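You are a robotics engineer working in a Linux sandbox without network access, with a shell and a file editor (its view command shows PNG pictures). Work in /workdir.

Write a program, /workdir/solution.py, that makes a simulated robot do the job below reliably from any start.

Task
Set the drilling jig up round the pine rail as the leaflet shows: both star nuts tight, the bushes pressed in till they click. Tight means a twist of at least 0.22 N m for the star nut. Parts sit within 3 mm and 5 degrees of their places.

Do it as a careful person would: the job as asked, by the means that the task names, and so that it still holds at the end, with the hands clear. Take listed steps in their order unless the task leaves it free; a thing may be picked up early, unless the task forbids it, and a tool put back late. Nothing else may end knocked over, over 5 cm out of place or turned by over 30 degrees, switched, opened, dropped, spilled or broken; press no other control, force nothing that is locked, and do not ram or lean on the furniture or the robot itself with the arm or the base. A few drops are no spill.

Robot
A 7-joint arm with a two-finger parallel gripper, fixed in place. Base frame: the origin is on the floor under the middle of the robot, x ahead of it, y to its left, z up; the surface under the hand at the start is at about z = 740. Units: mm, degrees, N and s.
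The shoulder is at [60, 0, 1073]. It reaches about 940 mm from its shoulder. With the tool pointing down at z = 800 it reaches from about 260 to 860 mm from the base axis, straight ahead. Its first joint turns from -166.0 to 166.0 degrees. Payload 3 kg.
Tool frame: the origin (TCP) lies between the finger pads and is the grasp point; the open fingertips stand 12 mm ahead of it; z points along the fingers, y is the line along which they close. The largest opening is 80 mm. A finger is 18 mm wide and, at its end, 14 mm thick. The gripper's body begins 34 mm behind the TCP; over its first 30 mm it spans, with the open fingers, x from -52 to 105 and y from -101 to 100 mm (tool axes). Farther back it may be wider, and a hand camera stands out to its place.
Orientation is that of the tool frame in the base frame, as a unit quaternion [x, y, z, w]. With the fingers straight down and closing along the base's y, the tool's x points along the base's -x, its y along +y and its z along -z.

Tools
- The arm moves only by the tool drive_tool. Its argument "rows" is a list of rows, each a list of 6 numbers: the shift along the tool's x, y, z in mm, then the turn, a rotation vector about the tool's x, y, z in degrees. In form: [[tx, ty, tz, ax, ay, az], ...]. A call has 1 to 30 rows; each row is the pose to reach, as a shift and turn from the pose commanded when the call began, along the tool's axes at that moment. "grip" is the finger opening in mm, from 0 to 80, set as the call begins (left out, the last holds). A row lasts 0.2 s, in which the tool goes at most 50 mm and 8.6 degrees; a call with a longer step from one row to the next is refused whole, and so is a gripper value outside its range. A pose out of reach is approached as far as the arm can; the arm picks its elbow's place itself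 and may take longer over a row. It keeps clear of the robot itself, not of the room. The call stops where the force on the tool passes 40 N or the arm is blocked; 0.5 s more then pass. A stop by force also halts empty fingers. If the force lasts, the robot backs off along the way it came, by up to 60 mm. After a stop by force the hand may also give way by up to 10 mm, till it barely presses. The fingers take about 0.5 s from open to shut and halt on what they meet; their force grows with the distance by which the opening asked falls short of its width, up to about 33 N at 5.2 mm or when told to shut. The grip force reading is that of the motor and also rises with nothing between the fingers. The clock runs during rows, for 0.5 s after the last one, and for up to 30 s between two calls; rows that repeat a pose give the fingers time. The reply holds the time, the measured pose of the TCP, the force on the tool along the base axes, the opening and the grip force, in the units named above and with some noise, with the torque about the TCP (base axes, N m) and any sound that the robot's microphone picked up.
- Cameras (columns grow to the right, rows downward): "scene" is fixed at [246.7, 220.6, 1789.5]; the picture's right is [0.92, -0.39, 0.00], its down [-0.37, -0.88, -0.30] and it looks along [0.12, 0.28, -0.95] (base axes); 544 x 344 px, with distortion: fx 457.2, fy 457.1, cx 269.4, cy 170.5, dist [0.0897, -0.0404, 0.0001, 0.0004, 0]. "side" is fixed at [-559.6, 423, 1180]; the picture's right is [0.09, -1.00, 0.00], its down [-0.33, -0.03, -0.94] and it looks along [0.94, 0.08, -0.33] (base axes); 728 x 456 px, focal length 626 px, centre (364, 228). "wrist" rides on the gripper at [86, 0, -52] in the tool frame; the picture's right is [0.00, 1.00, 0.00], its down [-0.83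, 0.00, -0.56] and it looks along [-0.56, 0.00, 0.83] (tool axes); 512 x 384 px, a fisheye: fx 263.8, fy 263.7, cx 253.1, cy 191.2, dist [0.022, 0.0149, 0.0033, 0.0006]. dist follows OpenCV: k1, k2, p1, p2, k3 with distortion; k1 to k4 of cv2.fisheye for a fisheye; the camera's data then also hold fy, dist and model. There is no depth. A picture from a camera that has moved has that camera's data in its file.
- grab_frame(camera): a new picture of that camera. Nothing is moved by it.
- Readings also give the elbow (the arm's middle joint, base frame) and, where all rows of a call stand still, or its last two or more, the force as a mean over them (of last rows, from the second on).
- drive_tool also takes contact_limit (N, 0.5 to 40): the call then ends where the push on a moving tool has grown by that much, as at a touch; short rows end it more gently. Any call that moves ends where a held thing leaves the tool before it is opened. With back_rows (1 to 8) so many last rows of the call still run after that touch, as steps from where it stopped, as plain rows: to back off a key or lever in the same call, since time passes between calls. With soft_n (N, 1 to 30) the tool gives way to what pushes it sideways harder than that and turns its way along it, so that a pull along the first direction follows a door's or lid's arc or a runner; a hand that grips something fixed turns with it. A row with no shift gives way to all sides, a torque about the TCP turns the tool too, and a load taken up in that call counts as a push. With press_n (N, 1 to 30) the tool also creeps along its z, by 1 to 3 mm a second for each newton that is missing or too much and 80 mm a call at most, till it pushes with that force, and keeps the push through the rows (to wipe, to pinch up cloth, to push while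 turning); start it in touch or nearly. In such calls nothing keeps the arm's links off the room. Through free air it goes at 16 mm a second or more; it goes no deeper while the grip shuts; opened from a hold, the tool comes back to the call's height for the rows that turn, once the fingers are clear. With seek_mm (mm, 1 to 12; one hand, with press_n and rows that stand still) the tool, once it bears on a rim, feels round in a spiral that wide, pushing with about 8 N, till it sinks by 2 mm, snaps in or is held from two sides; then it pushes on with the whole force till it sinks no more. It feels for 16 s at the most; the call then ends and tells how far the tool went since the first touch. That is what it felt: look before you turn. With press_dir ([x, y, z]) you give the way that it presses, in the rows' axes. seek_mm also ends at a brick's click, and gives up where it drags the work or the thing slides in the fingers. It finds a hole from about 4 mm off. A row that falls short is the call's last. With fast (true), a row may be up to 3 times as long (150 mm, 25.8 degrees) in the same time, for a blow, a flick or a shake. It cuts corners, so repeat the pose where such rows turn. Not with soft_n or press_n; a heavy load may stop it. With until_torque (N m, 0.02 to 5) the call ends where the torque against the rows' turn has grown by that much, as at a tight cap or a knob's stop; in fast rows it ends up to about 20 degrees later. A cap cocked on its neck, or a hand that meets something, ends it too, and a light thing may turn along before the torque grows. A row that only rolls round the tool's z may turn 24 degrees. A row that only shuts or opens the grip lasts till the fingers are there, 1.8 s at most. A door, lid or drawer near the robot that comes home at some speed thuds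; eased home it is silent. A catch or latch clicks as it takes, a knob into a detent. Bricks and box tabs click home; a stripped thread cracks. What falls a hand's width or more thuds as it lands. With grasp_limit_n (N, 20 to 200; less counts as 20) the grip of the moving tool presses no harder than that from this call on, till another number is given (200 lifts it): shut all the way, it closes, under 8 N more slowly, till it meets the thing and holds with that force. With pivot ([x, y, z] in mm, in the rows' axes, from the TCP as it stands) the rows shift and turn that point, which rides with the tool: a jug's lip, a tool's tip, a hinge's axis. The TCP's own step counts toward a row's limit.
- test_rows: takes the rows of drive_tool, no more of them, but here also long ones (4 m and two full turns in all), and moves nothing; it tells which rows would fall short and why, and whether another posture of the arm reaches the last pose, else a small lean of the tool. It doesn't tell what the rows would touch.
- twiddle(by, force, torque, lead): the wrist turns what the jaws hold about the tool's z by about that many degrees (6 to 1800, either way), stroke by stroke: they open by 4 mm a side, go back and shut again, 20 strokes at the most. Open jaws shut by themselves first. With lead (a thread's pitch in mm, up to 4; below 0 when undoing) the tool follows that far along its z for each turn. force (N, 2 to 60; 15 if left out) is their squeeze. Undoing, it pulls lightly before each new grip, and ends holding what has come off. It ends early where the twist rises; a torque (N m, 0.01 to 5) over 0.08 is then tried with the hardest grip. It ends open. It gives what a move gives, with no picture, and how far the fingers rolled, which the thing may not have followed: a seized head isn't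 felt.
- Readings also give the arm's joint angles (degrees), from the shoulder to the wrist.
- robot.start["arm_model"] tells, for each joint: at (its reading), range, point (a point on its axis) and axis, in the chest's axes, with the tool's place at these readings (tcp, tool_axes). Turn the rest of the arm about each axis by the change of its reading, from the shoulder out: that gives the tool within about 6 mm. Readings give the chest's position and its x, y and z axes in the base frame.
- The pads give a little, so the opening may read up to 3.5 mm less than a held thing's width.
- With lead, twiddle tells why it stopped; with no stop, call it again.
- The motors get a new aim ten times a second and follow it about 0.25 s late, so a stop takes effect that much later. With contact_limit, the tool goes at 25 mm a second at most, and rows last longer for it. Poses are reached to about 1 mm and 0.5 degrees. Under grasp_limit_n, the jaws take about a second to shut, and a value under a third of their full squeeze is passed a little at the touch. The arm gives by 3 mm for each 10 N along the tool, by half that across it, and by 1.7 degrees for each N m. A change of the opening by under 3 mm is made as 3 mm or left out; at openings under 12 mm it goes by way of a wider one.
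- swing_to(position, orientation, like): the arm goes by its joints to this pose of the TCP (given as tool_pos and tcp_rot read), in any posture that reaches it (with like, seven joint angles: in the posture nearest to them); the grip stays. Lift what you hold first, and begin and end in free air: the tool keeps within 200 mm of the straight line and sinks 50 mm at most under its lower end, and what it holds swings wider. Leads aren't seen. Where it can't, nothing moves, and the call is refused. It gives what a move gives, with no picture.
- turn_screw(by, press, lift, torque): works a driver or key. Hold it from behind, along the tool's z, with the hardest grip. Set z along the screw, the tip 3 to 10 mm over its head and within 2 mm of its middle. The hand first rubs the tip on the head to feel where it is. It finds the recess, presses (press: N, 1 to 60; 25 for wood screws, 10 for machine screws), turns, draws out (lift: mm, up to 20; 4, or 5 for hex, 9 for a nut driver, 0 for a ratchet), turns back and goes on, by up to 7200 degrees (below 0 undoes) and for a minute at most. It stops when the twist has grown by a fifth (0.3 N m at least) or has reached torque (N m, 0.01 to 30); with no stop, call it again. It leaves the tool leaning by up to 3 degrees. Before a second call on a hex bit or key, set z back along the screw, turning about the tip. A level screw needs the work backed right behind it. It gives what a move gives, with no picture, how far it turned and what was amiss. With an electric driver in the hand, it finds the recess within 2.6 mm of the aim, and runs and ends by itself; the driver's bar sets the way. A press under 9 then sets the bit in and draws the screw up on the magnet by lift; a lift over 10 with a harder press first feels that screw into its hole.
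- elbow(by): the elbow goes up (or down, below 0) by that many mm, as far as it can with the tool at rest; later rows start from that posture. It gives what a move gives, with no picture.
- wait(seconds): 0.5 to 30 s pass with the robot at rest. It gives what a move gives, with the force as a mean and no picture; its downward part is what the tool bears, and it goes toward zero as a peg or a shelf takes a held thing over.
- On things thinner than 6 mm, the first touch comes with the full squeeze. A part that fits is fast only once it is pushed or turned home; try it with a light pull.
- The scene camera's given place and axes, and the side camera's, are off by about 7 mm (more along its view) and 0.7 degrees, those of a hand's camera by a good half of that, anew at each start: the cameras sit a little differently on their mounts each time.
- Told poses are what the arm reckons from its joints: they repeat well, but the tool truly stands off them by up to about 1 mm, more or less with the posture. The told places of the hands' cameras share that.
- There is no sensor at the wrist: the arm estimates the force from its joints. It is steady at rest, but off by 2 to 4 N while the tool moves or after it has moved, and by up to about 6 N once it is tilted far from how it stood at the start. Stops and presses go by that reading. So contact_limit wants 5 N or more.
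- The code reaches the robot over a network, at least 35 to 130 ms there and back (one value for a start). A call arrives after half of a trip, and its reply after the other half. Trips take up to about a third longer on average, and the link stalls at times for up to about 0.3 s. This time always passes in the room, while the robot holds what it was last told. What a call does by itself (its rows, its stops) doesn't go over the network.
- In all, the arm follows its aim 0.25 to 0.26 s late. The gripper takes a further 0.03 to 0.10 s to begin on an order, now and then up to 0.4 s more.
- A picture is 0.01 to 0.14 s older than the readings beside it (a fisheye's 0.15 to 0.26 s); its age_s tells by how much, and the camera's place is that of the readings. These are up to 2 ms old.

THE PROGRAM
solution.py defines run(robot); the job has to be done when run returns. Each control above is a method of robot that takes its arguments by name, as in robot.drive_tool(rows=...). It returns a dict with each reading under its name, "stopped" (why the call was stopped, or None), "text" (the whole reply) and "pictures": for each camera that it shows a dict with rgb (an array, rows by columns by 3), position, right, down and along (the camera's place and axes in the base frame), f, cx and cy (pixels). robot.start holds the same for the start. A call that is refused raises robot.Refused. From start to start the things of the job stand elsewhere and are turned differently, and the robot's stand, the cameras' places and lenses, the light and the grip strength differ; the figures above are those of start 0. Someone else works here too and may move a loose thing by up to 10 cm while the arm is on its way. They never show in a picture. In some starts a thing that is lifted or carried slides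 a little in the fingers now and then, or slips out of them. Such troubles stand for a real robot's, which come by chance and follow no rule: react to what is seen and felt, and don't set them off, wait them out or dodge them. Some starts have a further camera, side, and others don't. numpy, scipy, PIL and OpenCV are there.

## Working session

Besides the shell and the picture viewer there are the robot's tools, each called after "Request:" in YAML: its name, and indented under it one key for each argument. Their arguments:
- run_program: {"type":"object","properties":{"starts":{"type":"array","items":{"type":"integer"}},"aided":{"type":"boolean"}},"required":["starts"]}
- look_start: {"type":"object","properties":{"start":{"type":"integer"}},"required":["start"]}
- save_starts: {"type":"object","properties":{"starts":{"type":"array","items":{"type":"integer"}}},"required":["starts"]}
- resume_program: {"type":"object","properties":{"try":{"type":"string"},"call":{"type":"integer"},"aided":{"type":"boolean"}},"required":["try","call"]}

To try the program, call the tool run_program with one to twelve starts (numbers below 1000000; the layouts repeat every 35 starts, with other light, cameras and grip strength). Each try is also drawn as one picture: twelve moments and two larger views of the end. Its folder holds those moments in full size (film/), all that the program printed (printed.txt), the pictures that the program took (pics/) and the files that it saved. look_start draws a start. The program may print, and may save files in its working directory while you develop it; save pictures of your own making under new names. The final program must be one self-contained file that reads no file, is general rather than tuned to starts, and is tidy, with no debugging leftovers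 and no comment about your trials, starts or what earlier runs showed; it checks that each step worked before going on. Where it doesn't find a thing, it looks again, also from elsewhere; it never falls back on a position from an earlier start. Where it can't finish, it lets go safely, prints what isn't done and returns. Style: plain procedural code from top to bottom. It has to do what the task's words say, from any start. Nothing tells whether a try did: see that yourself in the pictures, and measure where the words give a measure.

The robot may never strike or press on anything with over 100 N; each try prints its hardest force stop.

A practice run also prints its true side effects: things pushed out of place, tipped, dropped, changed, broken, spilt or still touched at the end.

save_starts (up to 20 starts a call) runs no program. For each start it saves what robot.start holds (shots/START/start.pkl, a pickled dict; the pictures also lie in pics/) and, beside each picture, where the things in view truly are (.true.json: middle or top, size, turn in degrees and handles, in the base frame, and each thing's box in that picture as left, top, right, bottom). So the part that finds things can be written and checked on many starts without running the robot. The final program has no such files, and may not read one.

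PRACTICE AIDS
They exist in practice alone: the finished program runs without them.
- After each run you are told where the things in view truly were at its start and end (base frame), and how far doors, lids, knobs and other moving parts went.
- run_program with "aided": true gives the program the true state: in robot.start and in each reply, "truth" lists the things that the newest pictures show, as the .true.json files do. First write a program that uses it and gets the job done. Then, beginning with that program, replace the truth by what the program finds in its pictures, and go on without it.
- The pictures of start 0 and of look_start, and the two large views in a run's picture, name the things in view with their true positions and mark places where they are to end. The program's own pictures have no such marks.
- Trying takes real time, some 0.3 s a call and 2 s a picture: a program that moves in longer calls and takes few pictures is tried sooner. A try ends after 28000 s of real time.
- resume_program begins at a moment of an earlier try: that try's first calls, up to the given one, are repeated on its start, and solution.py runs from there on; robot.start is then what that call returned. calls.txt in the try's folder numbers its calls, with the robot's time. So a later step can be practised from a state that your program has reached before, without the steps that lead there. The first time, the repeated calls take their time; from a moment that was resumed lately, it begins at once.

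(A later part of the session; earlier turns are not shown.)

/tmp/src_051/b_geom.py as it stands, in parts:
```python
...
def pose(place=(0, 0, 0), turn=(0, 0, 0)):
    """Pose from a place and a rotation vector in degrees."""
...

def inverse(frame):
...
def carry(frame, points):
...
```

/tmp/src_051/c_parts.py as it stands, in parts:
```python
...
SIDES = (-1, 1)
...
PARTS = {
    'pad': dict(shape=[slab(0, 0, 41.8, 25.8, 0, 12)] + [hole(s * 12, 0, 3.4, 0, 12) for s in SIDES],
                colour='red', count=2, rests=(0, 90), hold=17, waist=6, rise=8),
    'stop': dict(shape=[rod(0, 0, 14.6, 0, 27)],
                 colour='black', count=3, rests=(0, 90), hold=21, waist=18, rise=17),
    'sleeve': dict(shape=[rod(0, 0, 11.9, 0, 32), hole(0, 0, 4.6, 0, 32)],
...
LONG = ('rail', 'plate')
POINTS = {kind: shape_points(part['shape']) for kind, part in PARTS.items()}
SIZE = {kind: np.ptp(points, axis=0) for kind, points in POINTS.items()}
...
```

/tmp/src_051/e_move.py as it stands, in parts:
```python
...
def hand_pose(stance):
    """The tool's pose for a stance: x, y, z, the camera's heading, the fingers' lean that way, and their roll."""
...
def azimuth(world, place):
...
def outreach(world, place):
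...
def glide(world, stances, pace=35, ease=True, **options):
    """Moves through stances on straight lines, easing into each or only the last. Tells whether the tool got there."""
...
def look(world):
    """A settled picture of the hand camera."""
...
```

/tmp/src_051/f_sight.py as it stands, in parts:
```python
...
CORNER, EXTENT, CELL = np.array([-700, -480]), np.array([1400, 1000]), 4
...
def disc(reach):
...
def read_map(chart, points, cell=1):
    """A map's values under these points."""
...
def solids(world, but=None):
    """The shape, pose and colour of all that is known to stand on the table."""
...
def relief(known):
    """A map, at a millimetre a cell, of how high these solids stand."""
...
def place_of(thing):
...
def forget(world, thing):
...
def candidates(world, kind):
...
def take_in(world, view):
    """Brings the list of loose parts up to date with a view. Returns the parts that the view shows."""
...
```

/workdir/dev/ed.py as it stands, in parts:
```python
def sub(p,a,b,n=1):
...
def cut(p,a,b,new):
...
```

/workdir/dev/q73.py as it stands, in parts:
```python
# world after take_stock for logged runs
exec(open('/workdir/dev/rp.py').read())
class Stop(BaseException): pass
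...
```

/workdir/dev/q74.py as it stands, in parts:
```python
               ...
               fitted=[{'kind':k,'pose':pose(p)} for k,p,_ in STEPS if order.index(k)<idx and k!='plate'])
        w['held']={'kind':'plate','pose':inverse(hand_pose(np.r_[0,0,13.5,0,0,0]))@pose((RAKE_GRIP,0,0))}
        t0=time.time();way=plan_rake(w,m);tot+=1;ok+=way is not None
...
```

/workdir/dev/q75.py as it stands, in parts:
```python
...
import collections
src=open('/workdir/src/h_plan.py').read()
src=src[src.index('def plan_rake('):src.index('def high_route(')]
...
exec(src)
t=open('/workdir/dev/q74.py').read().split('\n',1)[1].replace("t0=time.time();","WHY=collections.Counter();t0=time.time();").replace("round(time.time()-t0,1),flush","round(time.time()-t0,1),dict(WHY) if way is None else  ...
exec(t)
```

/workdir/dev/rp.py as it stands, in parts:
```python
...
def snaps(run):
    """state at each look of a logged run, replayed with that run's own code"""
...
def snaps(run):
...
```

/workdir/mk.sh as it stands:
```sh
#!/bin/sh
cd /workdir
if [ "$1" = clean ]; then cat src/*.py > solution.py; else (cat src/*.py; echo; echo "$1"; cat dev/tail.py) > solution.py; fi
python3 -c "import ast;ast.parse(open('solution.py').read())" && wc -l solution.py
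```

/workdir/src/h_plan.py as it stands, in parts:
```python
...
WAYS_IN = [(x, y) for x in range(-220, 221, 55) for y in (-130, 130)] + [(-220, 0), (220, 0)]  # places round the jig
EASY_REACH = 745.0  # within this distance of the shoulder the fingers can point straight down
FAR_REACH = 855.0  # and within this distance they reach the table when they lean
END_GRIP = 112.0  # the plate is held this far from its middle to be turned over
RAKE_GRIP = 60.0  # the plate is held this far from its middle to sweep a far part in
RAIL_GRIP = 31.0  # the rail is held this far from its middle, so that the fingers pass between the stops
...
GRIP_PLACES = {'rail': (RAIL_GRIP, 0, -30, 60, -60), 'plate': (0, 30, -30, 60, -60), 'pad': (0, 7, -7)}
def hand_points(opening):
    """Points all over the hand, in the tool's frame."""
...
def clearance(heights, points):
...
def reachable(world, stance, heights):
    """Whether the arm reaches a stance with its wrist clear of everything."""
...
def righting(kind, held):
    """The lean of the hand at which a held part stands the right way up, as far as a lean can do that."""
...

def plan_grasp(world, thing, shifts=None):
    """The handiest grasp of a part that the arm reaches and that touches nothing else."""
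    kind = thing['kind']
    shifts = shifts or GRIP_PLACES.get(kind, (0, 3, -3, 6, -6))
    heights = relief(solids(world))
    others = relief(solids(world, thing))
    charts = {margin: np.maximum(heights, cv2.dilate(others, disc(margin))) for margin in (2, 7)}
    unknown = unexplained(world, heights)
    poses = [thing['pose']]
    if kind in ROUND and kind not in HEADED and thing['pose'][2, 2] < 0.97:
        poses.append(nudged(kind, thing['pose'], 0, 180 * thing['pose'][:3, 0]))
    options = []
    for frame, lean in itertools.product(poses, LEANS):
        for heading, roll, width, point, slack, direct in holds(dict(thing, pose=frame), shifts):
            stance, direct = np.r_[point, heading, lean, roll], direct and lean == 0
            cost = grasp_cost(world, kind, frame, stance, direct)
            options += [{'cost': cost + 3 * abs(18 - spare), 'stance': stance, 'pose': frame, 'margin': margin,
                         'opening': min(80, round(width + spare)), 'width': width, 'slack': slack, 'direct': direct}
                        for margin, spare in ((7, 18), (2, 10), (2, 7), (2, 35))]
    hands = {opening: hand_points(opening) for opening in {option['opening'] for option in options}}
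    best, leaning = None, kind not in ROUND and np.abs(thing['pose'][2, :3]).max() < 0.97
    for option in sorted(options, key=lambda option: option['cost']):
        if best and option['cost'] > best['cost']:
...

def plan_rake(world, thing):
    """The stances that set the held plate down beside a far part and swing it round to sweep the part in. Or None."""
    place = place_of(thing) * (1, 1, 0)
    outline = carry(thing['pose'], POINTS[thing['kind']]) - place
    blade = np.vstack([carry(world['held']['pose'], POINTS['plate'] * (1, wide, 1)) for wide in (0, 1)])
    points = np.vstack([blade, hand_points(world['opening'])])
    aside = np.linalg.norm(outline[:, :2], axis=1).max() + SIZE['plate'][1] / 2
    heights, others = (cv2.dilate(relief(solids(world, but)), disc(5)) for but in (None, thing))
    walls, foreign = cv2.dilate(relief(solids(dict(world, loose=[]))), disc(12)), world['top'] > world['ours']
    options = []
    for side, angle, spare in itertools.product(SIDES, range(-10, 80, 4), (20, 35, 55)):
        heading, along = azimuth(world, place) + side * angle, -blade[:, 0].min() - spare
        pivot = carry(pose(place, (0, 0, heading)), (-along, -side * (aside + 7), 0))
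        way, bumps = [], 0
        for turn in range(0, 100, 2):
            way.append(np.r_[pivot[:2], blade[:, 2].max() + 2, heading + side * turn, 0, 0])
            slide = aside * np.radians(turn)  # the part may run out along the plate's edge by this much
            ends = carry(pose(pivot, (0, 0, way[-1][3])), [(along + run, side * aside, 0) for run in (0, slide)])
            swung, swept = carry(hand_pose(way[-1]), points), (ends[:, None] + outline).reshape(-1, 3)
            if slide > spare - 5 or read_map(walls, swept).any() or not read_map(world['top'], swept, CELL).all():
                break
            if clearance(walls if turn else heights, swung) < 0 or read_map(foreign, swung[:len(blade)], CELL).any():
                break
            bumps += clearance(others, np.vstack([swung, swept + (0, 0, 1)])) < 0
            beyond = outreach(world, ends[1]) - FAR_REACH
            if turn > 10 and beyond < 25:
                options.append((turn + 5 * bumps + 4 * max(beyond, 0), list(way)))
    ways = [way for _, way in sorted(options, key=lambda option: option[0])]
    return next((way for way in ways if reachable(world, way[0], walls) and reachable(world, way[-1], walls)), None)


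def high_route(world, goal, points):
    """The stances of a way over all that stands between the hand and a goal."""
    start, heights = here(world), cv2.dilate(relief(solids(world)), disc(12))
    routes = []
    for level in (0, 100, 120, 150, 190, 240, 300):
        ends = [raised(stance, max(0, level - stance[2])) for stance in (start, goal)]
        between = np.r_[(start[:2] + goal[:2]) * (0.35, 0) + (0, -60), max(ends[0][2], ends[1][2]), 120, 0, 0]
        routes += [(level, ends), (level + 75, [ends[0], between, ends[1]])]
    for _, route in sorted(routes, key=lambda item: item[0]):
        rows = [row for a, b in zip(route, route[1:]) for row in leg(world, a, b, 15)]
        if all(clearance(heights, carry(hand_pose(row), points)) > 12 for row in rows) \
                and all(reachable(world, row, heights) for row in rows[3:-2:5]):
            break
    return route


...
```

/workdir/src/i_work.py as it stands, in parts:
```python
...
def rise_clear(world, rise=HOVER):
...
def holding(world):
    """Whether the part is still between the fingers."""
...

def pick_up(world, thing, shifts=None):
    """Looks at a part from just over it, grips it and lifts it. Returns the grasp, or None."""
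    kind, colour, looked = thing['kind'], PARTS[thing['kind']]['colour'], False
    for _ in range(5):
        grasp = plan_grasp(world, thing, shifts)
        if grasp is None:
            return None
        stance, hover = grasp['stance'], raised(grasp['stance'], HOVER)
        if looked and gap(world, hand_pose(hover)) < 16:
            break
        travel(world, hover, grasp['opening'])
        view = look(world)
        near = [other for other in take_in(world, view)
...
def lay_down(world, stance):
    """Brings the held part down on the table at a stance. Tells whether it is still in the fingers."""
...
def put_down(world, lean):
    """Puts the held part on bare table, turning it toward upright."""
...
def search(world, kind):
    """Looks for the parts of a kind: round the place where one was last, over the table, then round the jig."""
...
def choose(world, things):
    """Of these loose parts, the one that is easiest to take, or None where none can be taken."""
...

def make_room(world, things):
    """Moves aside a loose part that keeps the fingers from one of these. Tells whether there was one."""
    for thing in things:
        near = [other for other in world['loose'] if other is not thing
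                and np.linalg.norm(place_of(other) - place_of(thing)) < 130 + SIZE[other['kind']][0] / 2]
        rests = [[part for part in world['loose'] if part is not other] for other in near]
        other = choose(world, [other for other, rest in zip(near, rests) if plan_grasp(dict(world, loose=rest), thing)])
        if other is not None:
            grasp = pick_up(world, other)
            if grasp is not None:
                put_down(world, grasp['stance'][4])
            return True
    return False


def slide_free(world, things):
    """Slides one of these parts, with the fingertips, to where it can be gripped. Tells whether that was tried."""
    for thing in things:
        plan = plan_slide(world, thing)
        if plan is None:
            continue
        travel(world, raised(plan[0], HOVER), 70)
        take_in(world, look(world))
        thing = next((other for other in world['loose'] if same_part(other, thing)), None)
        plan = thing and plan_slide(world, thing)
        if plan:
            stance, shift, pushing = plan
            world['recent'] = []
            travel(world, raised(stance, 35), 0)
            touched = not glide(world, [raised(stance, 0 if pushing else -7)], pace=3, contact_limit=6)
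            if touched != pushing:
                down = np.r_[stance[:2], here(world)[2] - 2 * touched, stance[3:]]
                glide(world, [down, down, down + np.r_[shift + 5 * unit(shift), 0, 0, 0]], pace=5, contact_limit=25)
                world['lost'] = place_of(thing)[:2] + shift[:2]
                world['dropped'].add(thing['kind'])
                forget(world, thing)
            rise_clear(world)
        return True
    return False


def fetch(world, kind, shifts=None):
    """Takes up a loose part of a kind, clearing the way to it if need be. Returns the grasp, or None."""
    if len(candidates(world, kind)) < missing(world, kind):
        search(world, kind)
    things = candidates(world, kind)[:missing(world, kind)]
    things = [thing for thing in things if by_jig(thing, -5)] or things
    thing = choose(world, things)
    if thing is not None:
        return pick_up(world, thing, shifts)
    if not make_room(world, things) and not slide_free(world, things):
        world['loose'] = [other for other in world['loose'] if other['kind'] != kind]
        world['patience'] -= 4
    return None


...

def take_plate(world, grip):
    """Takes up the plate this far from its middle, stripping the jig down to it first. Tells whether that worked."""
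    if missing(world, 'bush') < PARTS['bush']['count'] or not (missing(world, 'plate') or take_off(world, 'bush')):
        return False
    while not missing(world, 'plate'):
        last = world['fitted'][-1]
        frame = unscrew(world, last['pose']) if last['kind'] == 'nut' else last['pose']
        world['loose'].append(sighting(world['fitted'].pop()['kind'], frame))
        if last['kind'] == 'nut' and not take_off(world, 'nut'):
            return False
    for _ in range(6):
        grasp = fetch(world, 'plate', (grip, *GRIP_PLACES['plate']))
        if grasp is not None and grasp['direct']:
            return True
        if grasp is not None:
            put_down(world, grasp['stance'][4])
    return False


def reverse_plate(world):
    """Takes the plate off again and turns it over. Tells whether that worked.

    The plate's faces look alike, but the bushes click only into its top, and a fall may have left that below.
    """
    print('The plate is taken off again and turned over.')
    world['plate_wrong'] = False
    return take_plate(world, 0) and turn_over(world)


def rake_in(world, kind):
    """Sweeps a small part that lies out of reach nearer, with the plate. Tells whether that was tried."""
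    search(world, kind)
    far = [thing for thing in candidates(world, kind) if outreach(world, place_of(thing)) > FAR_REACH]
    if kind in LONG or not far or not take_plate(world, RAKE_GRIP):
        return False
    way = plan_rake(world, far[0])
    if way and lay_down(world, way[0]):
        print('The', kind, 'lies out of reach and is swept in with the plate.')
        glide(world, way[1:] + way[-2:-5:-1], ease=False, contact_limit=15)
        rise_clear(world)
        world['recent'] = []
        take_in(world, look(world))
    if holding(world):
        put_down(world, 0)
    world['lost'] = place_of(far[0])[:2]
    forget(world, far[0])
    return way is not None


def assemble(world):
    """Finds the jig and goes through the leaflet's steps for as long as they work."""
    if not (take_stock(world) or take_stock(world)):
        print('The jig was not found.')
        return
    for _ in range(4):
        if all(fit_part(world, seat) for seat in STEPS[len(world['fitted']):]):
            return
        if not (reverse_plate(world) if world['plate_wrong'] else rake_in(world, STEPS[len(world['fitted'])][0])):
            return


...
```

```bash
cd /workdir && python3 - <<'E'
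exec(open('dev/ed.py').read())
sub('src/h_plan.py',"RAKE_GRIP = 60.0  # the plate is held this far from its middle to sweep a far part in","RAKE_GRIP = (60.0, 20)  # the plate is held this far from its middle, and with this lean, to sweep a far part in")
sub('src/h_plan.py','''def plan_grasp(world, thing, shifts=None):
    """The handiest grasp of a part that the arm reaches and that touches nothing else."""
    kind = thing['kind']
    shifts = shifts or GRIP_PLACES.get(kind, (0, 3, -3, 6, -6))
''','''def plan_grasp(world, thing, wish=None):
    """The handiest grasp of a part that the arm reaches and that touches nothing else.

    A wish names another place along the part, and another lean, than those that it is fitted with.
    """
    kind = thing['kind']
    shifts = GRIP_PLACES.get(kind, (0, 3, -3, 6, -6))
    shifts, best_lean = ((wish[0], *shifts), wish[1]) if wish else (shifts, 0)
''')
sub('src/h_plan.py',"direct and lean == 0","direct and lean == best_lean")
cut('src/h_plan.py','def plan_rake(','def high_route(','''def plan_rake(world, thing):
    """The stances that set the held plate down beside a far part and swing it round to sweep the part in. Or None."""
    place, lean = place_of(thing) * (1, 1, 0), righting('plate', world['held']['pose'])
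    outline, tool = carry(thing['pose'], POINTS[thing['kind']]) - place, hand_pose(np.r_[0, 0, 0, 0, lean, 0])
    blade = np.vstack([carry(tool @ world['held']['pose'], POINTS['plate'] * (1, wide, 1)) for wide in (0, 1)])
    points = np.vstack([blade, carry(tool, hand_points(world['opening']))])
    aside = np.linalg.norm(outline[:, :2], axis=1).max() + SIZE['plate'][1] / 2
    heights, others = (cv2.dilate(relief(solids(world, but)), disc(5)) for but in (None, thing))
    walls, foreign = cv2.dilate(relief(solids(dict(world, loose=[]))), disc(12)), world['top'] > world['ours']
    options = []
    for side, angle, spare in itertools.product(SIDES, range(-10, 80, 4), (20, 35, 55)):
        heading, along = azimuth(world, place) + side * angle, blade[:, 0].max() - spare
        pivot = carry(pose(place, (0, 0, heading)), (-along, -side * (aside + 7), 2 - points[:, 2].min()))
        way, bumps = [], 0
        for turn in range(0, 100, 2):
            way.append(np.r_[pivot, heading + side * turn, lean, 0])
            frame = pose(pivot, (0, 0, way[-1][3]))
            slide = aside * np.radians(turn)  # the part may run out along the plate's edge by this much
            ends = carry(frame, [(along + run, side * aside, -pivot[2]) for run in (0, slide)])
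            swung, swept = carry(frame, points), (ends[:, None] + outline).reshape(-1, 3)
            if slide > spare - 5 or read_map(walls, swept).any() or not read_map(world['top'], swept, CELL).all():
                break
            if clearance(walls if turn else heights, swung) < 0 or read_map(foreign, swung[:len(blade)], CELL).any():
                break
            bumps += clearance(others, np.vstack([swung, swept + (0, 0, 1)])) < 0
            beyond = outreach(world, ends[1]) - FAR_REACH
            if turn > 10 and beyond < 30:
                options.append((turn + 5 * bumps + 4 * max(beyond, 0), list(way)))
    ways = [way for _, way in sorted(options, key=lambda option: option[0])]
    return next((way for way in ways if reachable(world, way[0], walls) and reachable(world, way[-1], walls)), None)


''')
sub('src/i_work.py',"def pick_up(world, thing, shifts=None):","def pick_up(world, thing, wish=None):")
sub('src/i_work.py',"plan_grasp(world, thing, shifts)","plan_grasp(world, thing, wish)")
sub('src/i_work.py',"def fetch(world, kind, shifts=None):","def fetch(world, kind, wish=None):")
sub('src/i_work.py',"pick_up(world, thing, shifts)","pick_up(world, thing, wish)")
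sub('src/i_work.py','''def take_plate(world, grip):
    """Takes up the plate this far from its middle, stripping the jig down to it first. Tells whether that worked."""''','''def take_plate(world, wish=None):
    """Takes up the plate, stripping the jig down to it first if need be. Tells whether that worked."""''')
sub('src/i_work.py',"fetch(world, 'plate', (grip, *GRIP_PLACES['plate']))","fetch(world, 'plate', wish)")
sub('src/i_work.py',"take_plate(world, 0)","take_plate(world)")
sub('src/i_work.py',"""    if holding(world):
        put_down(world, 0)
    world['lost'] = place_of(far[0])""","""    if holding(world):
        put_down(world, RAKE_GRIP[1])
    world['lost'] = place_of(far[0])""")
sub('dev/q74.py',"inverse(hand_pose(np.r_[0,0,13.5,0,0,0]))@pose((RAKE_GRIP,0,0))","inverse(hand_pose(np.r_[0,0,13.5,0,float(sys.argv[2]),0]))@pose((RAKE_GRIP[0],0,0))")
E
awk 'length>120' src/*.py; for l in 10 20 30; do (OMP_NUM_THREADS=1 python3 dev/q75.py 0 $l > /tmp/o0 & OMP_NUM_THREADS=1 python3 dev/q75.py 1 $l > /tmp/o1; wait); echo lean $l; cat /tmp/o0 /tmp/o1 | grep "None\|^[0-9]* 14" | cut -c1-190; done
```

```text
lean 10
048_start144 stop [171. 332.] 922 None 0.1 {(False, 'hand'): 91, (True, 'swept'): 35, (True, 'hand'): 12, 'options': 0, 'pivot': 0}
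048_start144 stop [-420.  127.] 914 None 0.3 {(False, 'hand'): 106, (True, 'slide'): 3, (True, 'ours'): 1, (False, 'ours'): 24, (True, 'hand'): 4, 'options': 70, 'pivot': 828}
048_start144 pad [-329.  237.] 954 None 0.2 {(False, 'hand'): 110, (True, 'swept'): 9, (True, 'hand'): 7, (True, 'ours'): 3, (False, 'ours'): 9, 'options': 0, 'pivot': 0}
048_start148 nut [248. 350.] 918 None 0.2 {(False, 'hand'): 69, (True, 'swept'): 62, (True, 'hand'): 7, 'options': 5, 'pivot': 933}
050_start178 nut [198. 243.] 902 None 0.7 {(False, 'hand'): 111, (True, 'hand'): 7, (True, 'slide'): 16, (True, 'swept'): 4, 'options': 310, 'pivot': 843}
9 14
048_start155 stop [-446.  210.] 957 None 0.7 {(True, 'slide'): 41, (True, 'swept'): 3, (False, 'ours'): 39, (True, 'ours'): 15, (True, 'hand'): 3, (False, 'hand'): 37, 'options': 106, 'pivot
049_start157 bush [182. 243.] 902 None 1.2 {(False, 'hand'): 103, (True, 'hand'): 9, (True, 'swept'): 8, (True, 'slide'): 18, 'options': 584, 'pivot': 819}
049_start167 stop [260. 273.] 916 None 0.2 {(False, 'hand'): 89, (True, 'swept'): 33, (True, 'hand'): 16, 'options': 1, 'pivot': 938}
050_start171 stop [370. 317.] 956 None 1.2 {(False, 'hand'): 72, (True, 'slide'): 41, (True, 'swept'): 23, (True, 'hand'): 1, (True, 'ours'): 1, 'options': 383, 'pivot': 841}
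10 14
lean 20
048_start144 stop [171. 332.] 922 None 0.1 {(False, 'hand'): 91, (True, 'swept'): 35, (True, 'hand'): 12, 'options': 0, 'pivot': 0}
048_start144 stop [-420.  127.] 914 None 0.2 {(False, 'hand'): 106, (True, 'slide'): 2, (True, 'ours'): 1, (False, 'ours'): 24, (True, 'hand'): 5, 'options': 53, 'pivot': 828}
048_start144 pad [-329.  237.] 954 None 0.1 {(False, 'hand'): 110, (True, 'swept'): 9, (True, 'hand'): 7, (True, 'ours'): 3, (False, 'ours'): 9, 'options': 0, 'pivot': 0}
048_start148 nut [248. 350.] 918 None 0.2 {(False, 'hand'): 69, (True, 'swept'): 62, (True, 'hand'): 7, 'options': 5, 'pivot': 933}
050_start178 nut [198. 243.] 902 None 0.7 {(False, 'hand'): 111, (True, 'hand'): 7, (True, 'slide'): 16, (True, 'swept'): 4, 'options': 310, 'pivot': 843}
9 14
049_start167 stop [260. 273.] 916 None 0.2 {(False, 'hand'): 89, (True, 'swept'): 33, (True, 'hand'): 16, 'options': 1, 'pivot': 938}
050_start171 stop [370. 317.] 956 None 1.2 {(False, 'hand'): 73, (True, 'swept'): 23, (True, 'slide'): 40, (True, 'hand'): 1, (True, 'ours'): 1, 'options': 383, 'pivot': 841}
12 14
lean 30
048_start144 stop [171. 332.] 922 None 0.1 {(False, 'hand'): 101, (True, 'hand'): 16, (True, 'swept'): 21, 'options': 0, 'pivot': 0}
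048_start144 stop [-420.  127.] 914 None 0.2 {(False, 'hand'): 106, (True, 'slide'): 2, (True, 'ours'): 1, (False, 'ours'): 24, (True, 'hand'): 5, 'options': 29, 'pivot': 828}
048_start144 pad [-329.  237.] 954 None 0.1 {(False, 'hand'): 113, (True, 'swept'): 6, (True, 'hand'): 7, (True, 'ours'): 3, (False, 'ours'): 9, 'options': 0, 'pivot': 0}
048_start148 nut [248. 350.] 918 None 0.2 {(False, 'hand'): 69, (True, 'hand'): 9, (True, 'swept'): 60, 'options': 5, 'pivot': 933}
049_start160 pad [-366.  245.] 927 None 0.5 {(False, 'hand'): 95, (True, 'slide'): 13, (True, 'ours'): 8, (False, 'ours'): 18, (True, 'hand'): 4, 'options': 126, 'pivot': 785}
050_start178 nut [198. 243.] 902 None 0.7 {(False, 'hand'): 113, (True, 'hand'): 4, (True, 'slide'): 16, (True, 'swept'): 5, 'options': 319, 'pivot': 844}
8 14
049_start167 stop [260. 273.] 916 None 0.2 {(False, 'hand'): 99, (True, 'swept'): 24, (True, 'hand'): 15, 'options': 1, 'pivot': 938}
050_start171 stop [370. 317.] 956 None 1.2 {(False, 'hand'): 77, (True, 'hand'): 5, (True, 'swept'): 19, (True, 'slide'): 36, (True, 'ours'): 1, 'options': 383, 'pivot': 841}
050_start179 pad [-346.  184.] 917 None 0.2 {(False, 'hand'): 113, (True, 'slide'): 4, (True, 'ours'): 6, (False, 'ours'): 14, (True, 'hand'): 1, 'options': 51, 'pivot': 862}
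11 14
```

```bash
cd /workdir && ./mk.sh "_STOP=2"
```

```text
2107 solution.py
```

Request:
resume_program:
  try: "051_start204"
  call: 67

```text
start 204: the program ran to its end; ended at 340 s after 90 calls; force stops 0; side effects: none; picture: runs/057_start204/film.png
truly, at the start (base frame, mm): rest pad middle [349.0, 692.0, 746.0], turned 79.0 degrees; rest pad middle [399.0, 745.0, 746.0], turned -141.0 degrees; round locating stop middle [731.0, 184.0, 753.0], turned 116.0 degrees; round locating stop middle [857.0, 351.0, 753.0], turned 178.0 degrees; round locating stop middle [324.0, 795.0, 753.0], turned 10.0 degrees; pine rail blank middle [220.0, 496.0, 750.0], turned 92.0 degrees; spacer sleeve middle [360.0, 404.0, 756.0], turned 128.0 degrees; spacer sleeve middle [438.0, 694.0, 756.0], turned -35.0 degrees; drill plate middle [601.0, 537.0, 759.0], turned -45.0 degrees; drill bush middle [430.0, 401.0, 751.0], turned 12.0 degrees; drill bush middle [465.0, 344.0, 751.0], turned 167.0 degrees; star nut middle [422.0, 283.0, 754.0], turned -145.0 degrees; star nut middle [761.0, 365.0, 754.0], turned 28.0 degrees
truly, at the end (base frame, mm): rest pad middle [470.0, 494.0, 762.0], turned -45.0 degrees; rest pad middle [452.0, 830.0, 746.0], turned -151.0 degrees; round locating stop middle [731.0, 184.0, 753.0], turned 116.0 degrees; round locating stop middle [857.0, 351.0, 753.0], turned 178.0 degrees; round locating stop middle [324.0, 795.0, 753.0], turned 10.0 degrees; pine rail blank middle [220.0, 496.0, 750.0], turned 92.0 degrees; spacer sleeve middle [360.0, 404.0, 756.0], turned 128.0 degrees; spacer sleeve middle [438.0, 694.0, 756.0], turned -35.0 degrees; drill plate middle [583.0, 143.0, 745.0], turned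 -18.0 degrees; drill bush middle [430.0, 401.0, 751.0], turned 12.0 degrees; drill bush middle [465.0, 344.0, 751.0], turned 167.0 degrees; star nut middle [422.0, 283.0, 754.0], turned -145.0 degrees; star nut middle [761.0, 365.0, 754.0], turned 28.0 degrees
Not done: pad, stop, stop, stop, sleeve, sleeve, rail, plate, nut, nut, bush, bush.
```

```bash
cd /workdir && tail -7 runs/057_start204/trace.txt | cut -c1-250; cat dev/rp.py
```

```text
[82 325s] measure_hold: True d[-0.4, -0.1, -0.5] turn[0.1, -0.0, 0.1] open 40.0
[83 326s] pick_up: plate[-0.0, 123.3, 19.0] up1.00 yaw-180 s1.02 -> [60.0, 123.1, 27.5, -180.1, 20.0, 0.0] direct=True m7 cost 37
[83 326s] take_plate: True [-52.2, -0.1, 33.2]
[83 326s] plan_rake: pad[-312.1, 223.4, 6.0] up1.00 yaw164 s0.97 None
[87 338s] put_down: [319.4, -140.4, 75.0, -152.5, 20.3, -0.0]
[87 338s] rake_in: False 
cpu 53
exec(open('/workdir/dev/common.py').read())
import copy,os,inspect
class Done(BaseException): pass
class Replay:
    class Refused(Exception): pass
    def __init__(s,start,log): s.start=start;s.log=log;s.i=0
    def __getattr__(s,name):
        def call(**k):
            if s.i>=len(s.log): raise Done()
            n,kk,r=s.log[s.i];s.i+=1
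            assert n==name,(s.i,n,name)
            return r
        return call
def snaps(run):
    """state at each look of a logged run, replayed with that run's own code"""
    run=glob.glob(f'/workdir/runs/{run}*')[0] if not os.path.isdir(run) else run
    start,log=pickle.load(open(run+'/replay.pkl','rb'))
    if not os.path.exists(run+'/snaps.pkl'):
        G={'print':lambda *a:None};exec(open(run+'/solution.py').read(),G);R=Replay(start,log);S=[];look0=G['look']
        def look(world):
            v=look0(world)
            st=inspect.stack(0);fn=[f.function for f in st[1:9] if f.function!='g']
            seat=next((f.frame.f_locals['seat'] for f in st if 'seat' in f.frame.f_locals),None)
            w={k:(x if k in('bare','top','ours','arm','lens','fixed') else copy.deepcopy(x)) for k,x in world.items() if k not in('robot','rays','reading','recent','rng')}
            S.append(dict(i=R.i,fn=fn,seat=seat,w=w));return v
        G['look']=look
        try: G['run'](R)
        except Done: pass
        pickle.dump(S,open(run+'/snaps.pkl','wb'))
    S=pickle.load(open(run+'/snaps.pkl','rb'));rays=None
    for s in S:
        w=s['w'];r=log[s['i']-1][2];p=r['pictures']['wrist']
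        if rays is None: rays=pixel_rays(w['lens'],p['rgb'].shape)
        w['rays']=rays;w['reading']=next(l[2] for l in log[s['i']-1::-1]+[(0,0,start)] if 'tool_pos' in l[2]);w['robot']=Fake(start)
        s['view']=make_view(w,p,w['opening'])
    return S,log
_snaps=snaps
def snaps(run):
    S,log=_snaps(run)
    for s in S:
        w=s['w'];w.setdefault('dropped',set())
        if len(w['fixed'])==3: w['fixed']=[(BASE[:1],np.eye(4),'deck'),(BASE[1:]+TABS,np.eye(4),'grey')]+w['fixed'][1:]
    return S,log
_snaps2=snaps
def snaps(run):
    S,log=_snaps2(run)
    for s in S: s['w'].setdefault('recent',[])
    return S,log
```

```bash
cd /workdir && cat > dev/q76.py <<'E'
exec(open('/workdir/dev/rp.py').read())
import collections
S,log=snaps('057_start204');w=S[-1]['w'];print(S[-1]['i'],w['held'],w['shoulder'])
src=open('/workdir/src/h_plan.py').read()
src=src[src.index('def plan_rake('):src.index('def high_route(')]
src=src.replace("                break\n","                WHY.append((side,angle,spare,turn, 'slide' if slide > spare - 5 else 'hand' if clearance(walls if turn else heights, swung) < 0 else 'swept' if read_map(walls, swept).any() else 'ours',round(outreach(world,pivot)),round(outreach(world,ends[1])),reachable(world,way[0],walls)));break\n")
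exec(src);WHY=[]
t=[t for t in w['loose'] if t['kind']=='pad'][0]
print(plan_rake(w,t))
for x in WHY:
    if x[3]>0 or x[2]==35: print(x)
im=cv2.cvtColor((np.clip(relief(solids(w))*4+40*(relief(solids(w))>0),0,255)+30*cv2.resize(w['ours'],None,fx=4,fy=4,interpolation=0)).clip(0,255).astype(np.uint8),cv2.COLOR_GRAY2BGR)
for r in (800,855,894): cv2.circle(im,tuple((w['shoulder'][:2]-CORNER).astype(int)),r,(0,0,255),1)
cv2.imwrite('dev/t0.png',im[::-1][100:800,50:900])
E
python3 dev/q76.py
```

```text
82 {'kind': 'plate', 'pose': array([[-9.38681496e-01,  2.47715154e-03, -3.44776612e-01,
        -5.17359917e+01],
       [ 1.12930615e-04,  9.99976346e-01,  6.87716912e-03,
        -3.43858456e-02],
       [ 3.44785492e-01,  6.41653556e-03, -9.38659572e-01,
         3.36852633e+01],
       [ 0.00000000e+00,  0.00000000e+00,  0.00000000e+00,
         1.00000000e+00]]), 'width': 40.0} [  -1.71612479 -638.8346968   333.38137436]
None
(-1, -10, 20, 20, 'slide', 740, 917, np.True_)
(-1, -10, 35, 24, 'swept', 755, 915, np.True_)
(-1, -10, 55, 28, 'swept', 775, 912, np.True_)
(-1, -6, 20, 20, 'slide', 743, 913, np.True_)
(-1, -6, 35, 24, 'swept', 758, 910, np.True_)
(-1, -6, 55, 26, 'swept', 778, 909, np.True_)
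(-1, -2, 20, 20, 'slide', 746, 909, np.True_)
(-1, -2, 35, 24, 'swept', 761, 906, np.True_)
(-1, -2, 55, 26, 'swept', 781, 905, np.True_)
(-1, 2, 20, 20, 'slide', 750, 905, np.True_)
(-1, 2, 35, 24, 'swept', 765, 902, np.True_)
(-1, 2, 55, 26, 'swept', 785, 901, np.True_)
(-1, 6, 20, 20, 'slide', 756, 902, np.True_)
(-1, 6, 35, 24, 'swept', 770, 898, np.True_)
(-1, 6, 55, 26, 'swept', 790, 897, np.True_)
(-1, 10, 35, 0, 'hand', 776, 918, np.True_)
(-1, 14, 35, 0, 'hand', 783, 918, np.True_)
(-1, 18, 35, 0, 'hand', 790, 919, np.True_)
(-1, 22, 35, 0, 'hand', 799, 919, np.True_)
(-1, 26, 35, 0, 'hand', 807, 920, np.True_)
(-1, 30, 35, 0, 'hand', 817, 920, np.True_)
(-1, 34, 35, 0, 'hand', 826, 920, np.True_)
(-1, 38, 35, 0, 'hand', 836, 921, np.True_)
(-1, 42, 35, 0, 'hand', 847, 921, False)
(-1, 46, 20, 20, 'slide', 849, 871, False)
(-1, 46, 35, 0, 'hand', 858, 921, False)
(-1, 50, 20, 20, 'slide', 861, 869, False)
(-1, 50, 35, 0, 'hand', 869, 922, False)
(-1, 54, 20, 8, 'ours', 874, 902, False)
(-1, 54, 35, 24, 'ours', 880, 860, False)
(-1, 58, 35, 8, 'ours', 891, 903, False)
(-1, 58, 55, 66, 'slide', 899, 748, False)
(-1, 62, 35, 0, 'ours', 903, 923, False)
(-1, 62, 55, 66, 'slide', 909, 750, False)
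(-1, 66, 35, 0, 'ours', 914, 923, False)
(-1, 66, 55, 66, 'slide', 919, 752, False)
(-1, 70, 35, 4, 'ours', 925, 913, False)
(-1, 70, 55, 66, 'slide', 929, 756, False)
(-1, 74, 35, 18, 'ours', 937, 873, False)
(-1, 74, 55, 20, 'ours', 939, 874, False)
(-1, 78, 20, 6, 'ours', 947, 905, False)
(-1, 78, 35, 4, 'ours', 948, 912, False)
(-1, 78, 55, 8, 'ours', 949, 904, False)
(1, -10, 35, 0, 'hand', 755, 915, np.True_)
(1, -6, 35, 0, 'hand', 758, 916, np.True_)
(1, -2, 35, 0, 'hand', 761, 916, np.True_)
(1, 2, 35, 0, 'hand', 765, 917, np.True_)
(1, 6, 35, 0, 'hand', 770, 917, np.True_)
(1, 10, 35, 0, 'hand', 776, 918, np.True_)
(1, 14, 35, 0, 'hand', 783, 918, np.True_)
(1, 18, 35, 0, 'hand', 790, 919, np.True_)
(1, 22, 35, 0, 'hand', 799, 919, np.True_)
(1, 26, 35, 0, 'hand', 807, 920, np.True_)
(1, 30, 35, 0, 'hand', 817, 920, np.True_)
(1, 34, 35, 0, 'hand', 826, 920, np.True_)
(1, 38, 35, 0, 'hand', 836, 921, np.True_)
(1, 42, 35, 0, 'hand', 847, 921, False)
(1, 46, 35, 0, 'hand', 858, 921, False)
(1, 50, 35, 0, 'hand', 869, 922, False)
(1, 54, 35, 0, 'hand', 880, 922, False)
(1, 58, 35, 0, 'hand', 891, 922, False)
(1, 62, 35, 0, 'hand', 903, 923, False)
(1, 66, 35, 0, 'hand', 914, 923, False)
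(1, 70, 35, 0, 'hand', 925, 923, False)
(1, 74, 35, 0, 'hand', 937, 923, False)
(1, 78, 35, 0, 'hand', 948, 923, False)
```

View /workdir/dev/t0.png

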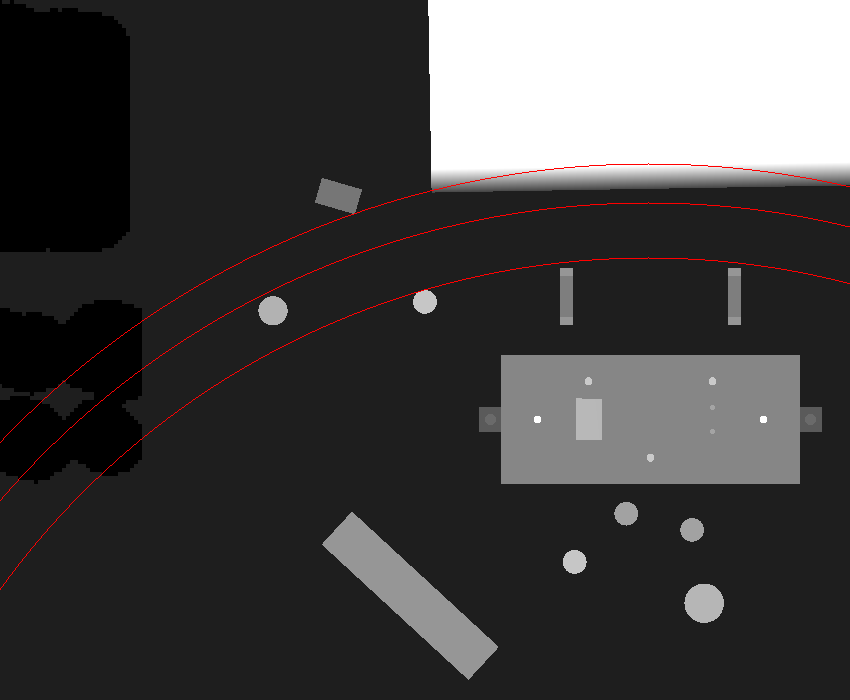

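```bash
cd /workdir && python3 - <<'E'
exec(open('dev/ed.py').read())
sub('src/h_plan.py','''    """The stances that set the held plate down beside a far part and swing it round to sweep the part in. Or None."""
    place, lean = place_of(thing) * (1, 1, 0), righting('plate', world['held']['pose'])
    outline, tool = carry(thing['pose'], POINTS[thing['kind']]) - place, hand_pose(np.r_[0, 0, 0, 0, lean, 0])
    blade = np.vstack([carry(tool @ world['held']['pose'], POINTS['plate'] * (1, wide, 1)) for wide in (0, 1)])
    points = np.vstack([blade, carry(tool, hand_points(world['opening']))])
''','''    """The stances that set the plate down beside a far part and swing it round to sweep the part in. Or None."""
    place, (shift, lean) = place_of(thing) * (1, 1, 0), RAKE_GRIP
    outline = carry(thing['pose'], POINTS[thing['kind']]) - place
    blade = np.vstack([POINTS['plate'] * (1, wide, 1) for wide in (0, 1)]) + (shift, 0, -PARTS['plate']['hold'])
    points = np.vstack([blade, carry(hand_pose(np.r_[0, 0, 0, 0, lean, 0]), hand_points(SIZE['plate'][1]))])
''')
cut('src/i_work.py','def make_room(','def slide_free(','''def make_room(world, things, plan=plan_grasp, reach=130):
    """Moves aside a loose part that stands in the way of a plan for one of these. Tells whether there was one."""
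    for thing in things:
        near = [other for other in world['loose'] if other is not thing
                and np.linalg.norm(place_of(other) - place_of(thing)) < reach + SIZE[other['kind']][0] / 2]
        rests = [[part for part in world['loose'] if part is not other] for other in near]
        other = choose(world, [other for other, rest in zip(near, rests) if plan(dict(world, loose=rest), thing)])
        if other is not None:
            grasp = pick_up(world, other)
            if grasp is not None:
                put_down(world, grasp['stance'][4])
            return True
    return False


''')
cut('src/i_work.py','def rake_in(','def assemble(','''def rake_in(world, kind):
    """Sweeps a small part that lies out of reach nearer with the plate, or clears the way. Tells if it tried."""
    search(world, kind)
    far = next((thing for thing in candidates(world, kind) if outreach(world, place_of(thing)) > FAR_REACH), None)
    if kind in LONG or far is None:
        return False
    if plan_rake(world, far) is None:
        return make_room(world, [far], plan_rake, SIZE['plate'][0])
    if not take_plate(world, RAKE_GRIP):
        return False
    way = plan_rake(world, far)
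    if way and lay_down(world, way[0]):
        print('The', kind, 'lies out of reach and is swept in with the plate.')
        glide(world, way[1:] + way[-2:-5:-1], ease=False, contact_limit=15)
        rise_clear(world)
        world['recent'] = []
        take_in(world, look(world))
    if holding(world):
        put_down(world, RAKE_GRIP[1])
    world['lost'] = place_of(far)[:2]
    forget(world, far)
    return True


''')
sub('src/i_work.py',"""    for _ in range(4):
        if all(fit_part""","""    for _ in range(5):
        if all(fit_part""")
E
awk 'length>120' src/*.py; grep -n "def candidates" -A12 src/f_sight.py; grep -n "def forget" -A6 src/f_sight.py;  grep -n "def solids" -A10 src/f_sight.py; grep -n "def take_in" -A48 src/f_sight.py; ./mk.sh "_STOP=2"
```

```text
373:def candidates(world, kind):
374-    return sorted((thing for thing in world['loose'] if thing['kind'] == kind), key=merit, reverse=True)
375-
376-
377-def take_in(world, view):
378-    """Brings the list of loose parts up to date with a view. Returns the parts that the view shows."""
379-    world['recent'] = world['recent'][-2:] + [view]
380-    for thing in world['loose']:
381-        share = colour_share(world, view, thing['kind'], thing['pose'], solids(world, thing))
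382-        if share is not None and share < (0.1 if thing['kind'] == 'sleeve' else 0.3):
383-            forget(world, thing)
384-    seen = []
385-    for new in spot(world, view):
369:def forget(world, thing):
370-    world['loose'] = [other for other in world['loose'] if other is not thing]
371-
372-
373-def candidates(world, kind):
374-    return sorted((thing for thing in world['loose'] if thing['kind'] == kind), key=merit, reverse=True)
375-
24:def solids(world, but=None):
25-    """The shape, pose and colour of all that is known to stand on the table."""
26-    parts = [thing for thing in world['fitted'] + world['loose'] if thing is not but]
27-    return world['fixed'] + [(PARTS[t['kind']]['shape'], t['pose'], PARTS[t['kind']]['colour']) for t in parts]
28-
29-
30-def relief(known):
31-    """A map, at a millimetre a cell, of how high these solids stand."""
32-    heights = np.zeros(EXTENT[::-1], np.float32)
33-    for shape, frame, _ in known:
34-        for piece in shape:
377:def take_in(world, view):
378-    """Brings the list of loose parts up to date with a view. Returns the parts that the view shows."""
379-    world['recent'] = world['recent'][-2:] + [view]
380-    for thing in world['loose']:
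381-        share = colour_share(world, view, thing['kind'], thing['pose'], solids(world, thing))
382-        if share is not None and share < (0.1 if thing['kind'] == 'sleeve' else 0.3):
383-            forget(world, thing)
384-    seen = []
385-    for new in spot(world, view):
386-        same = [thing for thing in world['loose'] if same_part(thing, new)]
387-        lead = 0.3 if new['distance'] < 220 else 0.03
388-        best = max(same + [new], key=lambda thing: merit(thing) + lead * (thing is new))
389-        for thing in same:
390-            forget(world, thing)
391-        world['loose'].append(best)
392-        seen.append(best)
393-    for kind in PARTS:
394-        for thing in candidates(world, kind)[missing(world, kind):]:
395-            if thing['score'] < 0.85 or not missing(world, kind):
396-                forget(world, thing)
397-    return seen
398-
2111 solution.py
```

Request:
resume_program:
  try: "051_start204"
  call: 67

```text
start 204: the program ran to its end; ended at 484 s after 147 calls; force stops 0; side effects: none; picture: runs/058_start204/film.png
truly, at the start (base frame, mm): rest pad middle [349.0, 692.0, 746.0], turned 79.0 degrees; rest pad middle [399.0, 745.0, 746.0], turned -141.0 degrees; round locating stop middle [731.0, 184.0, 753.0], turned 116.0 degrees; round locating stop middle [857.0, 351.0, 753.0], turned 178.0 degrees; round locating stop middle [324.0, 795.0, 753.0], turned 10.0 degrees; pine rail blank middle [220.0, 496.0, 750.0], turned 92.0 degrees; spacer sleeve middle [360.0, 404.0, 756.0], turned 128.0 degrees; spacer sleeve middle [438.0, 694.0, 756.0], turned -35.0 degrees; drill plate middle [601.0, 537.0, 759.0], turned -45.0 degrees; drill bush middle [430.0, 401.0, 751.0], turned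 12.0 degrees; drill bush middle [465.0, 344.0, 751.0], turned 167.0 degrees; star nut middle [422.0, 283.0, 754.0], turned -145.0 degrees; star nut middle [761.0, 365.0, 754.0], turned 28.0 degrees
truly, at the end (base frame, mm): rest pad middle [470.0, 494.0, 762.0], turned -44.0 degrees; rest pad middle [558.0, 406.0, 762.0], turned 135.0 degrees; round locating stop middle [731.0, 184.0, 753.0], turned 116.0 degrees; round locating stop middle [857.0, 351.0, 753.0], turned 178.0 degrees; round locating stop middle [324.0, 795.0, 753.0], turned 10.0 degrees; pine rail blank middle [220.0, 496.0, 750.0], turned 92.0 degrees; spacer sleeve middle [360.0, 404.0, 756.0], turned 128.0 degrees; spacer sleeve middle [330.0, 607.0, 756.0], turned -14.0 degrees; drill plate middle [139.0, 638.0, 745.0], turned -97.0 degrees; drill bush middle [430.0, 401.0, 751.0], turned 12.0 degrees; drill bush middle [465.0, 344.0, 751.0], turned 167.0 degrees; star nut middle [422.0, 283.0, 754.0], turned -145.0 degrees; star nut middle [761.0, 365.0, 754.0], turned 28.0 degrees; jig leaflet middle [741.0, 681.0, 873.0], turned -44.0 degrees
The pad lies out of reach and is swept in with the plate.
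The work was broken off: dev stop
Not done: stop, stop, stop, sleeve, sleeve, rail, plate, nut, nut, bush, bush.
```

```bash
cd /workdir && grep -v measure_hold runs/058_start204/trace.txt | tail -36 | cut -c1-250
```

```text
[68 296s] make_room: False
[68 296s] slide_free: False [-290.5, 129.7, 289.5, 90.0, 9.9, 0.3]
[72 309s] search: pad[-313.1, 223.2, 6.0] up1.00 yaw164 s0.98
[72 309s] plan_rake: pad[-313.1, 223.2, 6.0] up1.00 yaw164 s0.98 None
[72 309s] plan_rake: pad[-313.1, 223.2, 6.0] up1.00 yaw164 s0.98 [-379.9, 74.5, 17.0, 83.9, 20.0, 0.0] .. [-379.9, 74.5, 17.0, 49.9, 20.0, 0.0]
[72 309s] plan_rake: pad[-313.1, 223.2, 6.0] up1.00 yaw164 s0.98 None
[72 309s] plan_rake: pad[-313.1, 223.2, 6.0] up1.00 yaw164 s0.98 [-215.8, 117.0, 17.0, 111.9, 20.0, 0.0] .. [-215.8, 117.0, 17.0, 165.9, 20.0, 0.0]
[79 322s] pick_up: sleeve[-226.4, 117.6, 16.0] up1.00 yaw0 s0.90 -> [-225.7, 118.3, 27.0, 90.0, 0.0, 0.0] direct=True m7 cost 2
[83 332s] put_down: [-240.6, -21.0, 86.6, -248.7, -0.8, -0.0]
[83 332s] make_room: True
[83 332s] rake_in: True pad[-313.1, 223.2, 6.0] up1.00 yaw164 s0.98
[83 332s] make_room: False
[83 332s] slide_free: False [-240.6, -21.0, 86.6, -248.7, -0.8, -0.0]
[85 340s] search: pad[-313.1, 225.0, 6.0] up1.00 yaw-18 s0.98
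[85 340s] make_room: False
[85 340s] slide_free: False [-241.9, -26.2, 151.8, -269.9, -14.9, -0.0]
[89 353s] search: pad[-312.7, 223.3, 6.0] up1.00 yaw165 s0.99
[89 353s] make_room: False
[89 353s] slide_free: False [-293.3, 129.6, 290.7, -269.8, 10.0, 0.2]
[93 366s] search: pad[-312.7, 223.3, 6.0] up1.00 yaw165 s0.98
[93 366s] make_room: False
[93 366s] slide_free: False [-292.1, 129.6, 289.0, -269.9, 10.1, -0.1]
[97 380s] search: pad[-312.0, 221.8, 6.0] up1.00 yaw165 s0.97
[97 380s] plan_rake: pad[-312.0, 221.8, 6.0] up1.00 yaw165 s0.97 [-222.4, 109.0, 17.0, 107.9, 20.0, 0.0] .. [-222.4, 109.0, 17.0, 163.9, 20.0, 0.0]
[104 393s] pick_up: plate[0.2, 123.2, 19.0] up1.00 yaw180 s1.03 -> [59.7, 123.1, 27.5, -180.1, 20.0, 0.0] direct=True m7 cost 37
[104 393s] take_plate: True [-51.3, -0.1, 32.4]
[104 393s] plan_rake: pad[-312.0, 221.8, 6.0] up1.00 yaw165 s0.97 [-194.8, 138.1, 17.0, 123.9, 20.0, 0.0] .. [-194.8, 138.1, 17.0, 167.9, 20.0, 0.0]
[113 421s] put_down: [-360.4, -180.1, 75.8, -232.0, 20.1, 0.1]
[113 421s] rake_in: True 
[115 424s] search: pad[-357.1, 140.5, 6.0] up1.00 yaw169 s0.95
[123 438s] pick_up: pad[-357.1, 140.5, 6.0] up1.00 yaw169 s0.95 -> [-357.4, 139.9, 17.0, 77.7, 30.0, 0.0] direct=False m7 cost 128
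[128 452s] put_down: [-460.3, -180.2, 76.9, -224.5, 30.2, 0.1]
[135 465s] pick_up: pad[-460.3, -180.2, 6.6] up1.00 yaw-135 s0.70 -> [-459.6, -180.0, 17.6, -135.0, 0.0, -0.1] direct=True m7 cost 3
[140 477s] insert: True off [-0.4, 0.3, 3.8, 0.2, 0.2, 0.1]
[144 482s] seated: pad True [1.1, -0.2, -0.1] tilt 0.2
cpu 93
```

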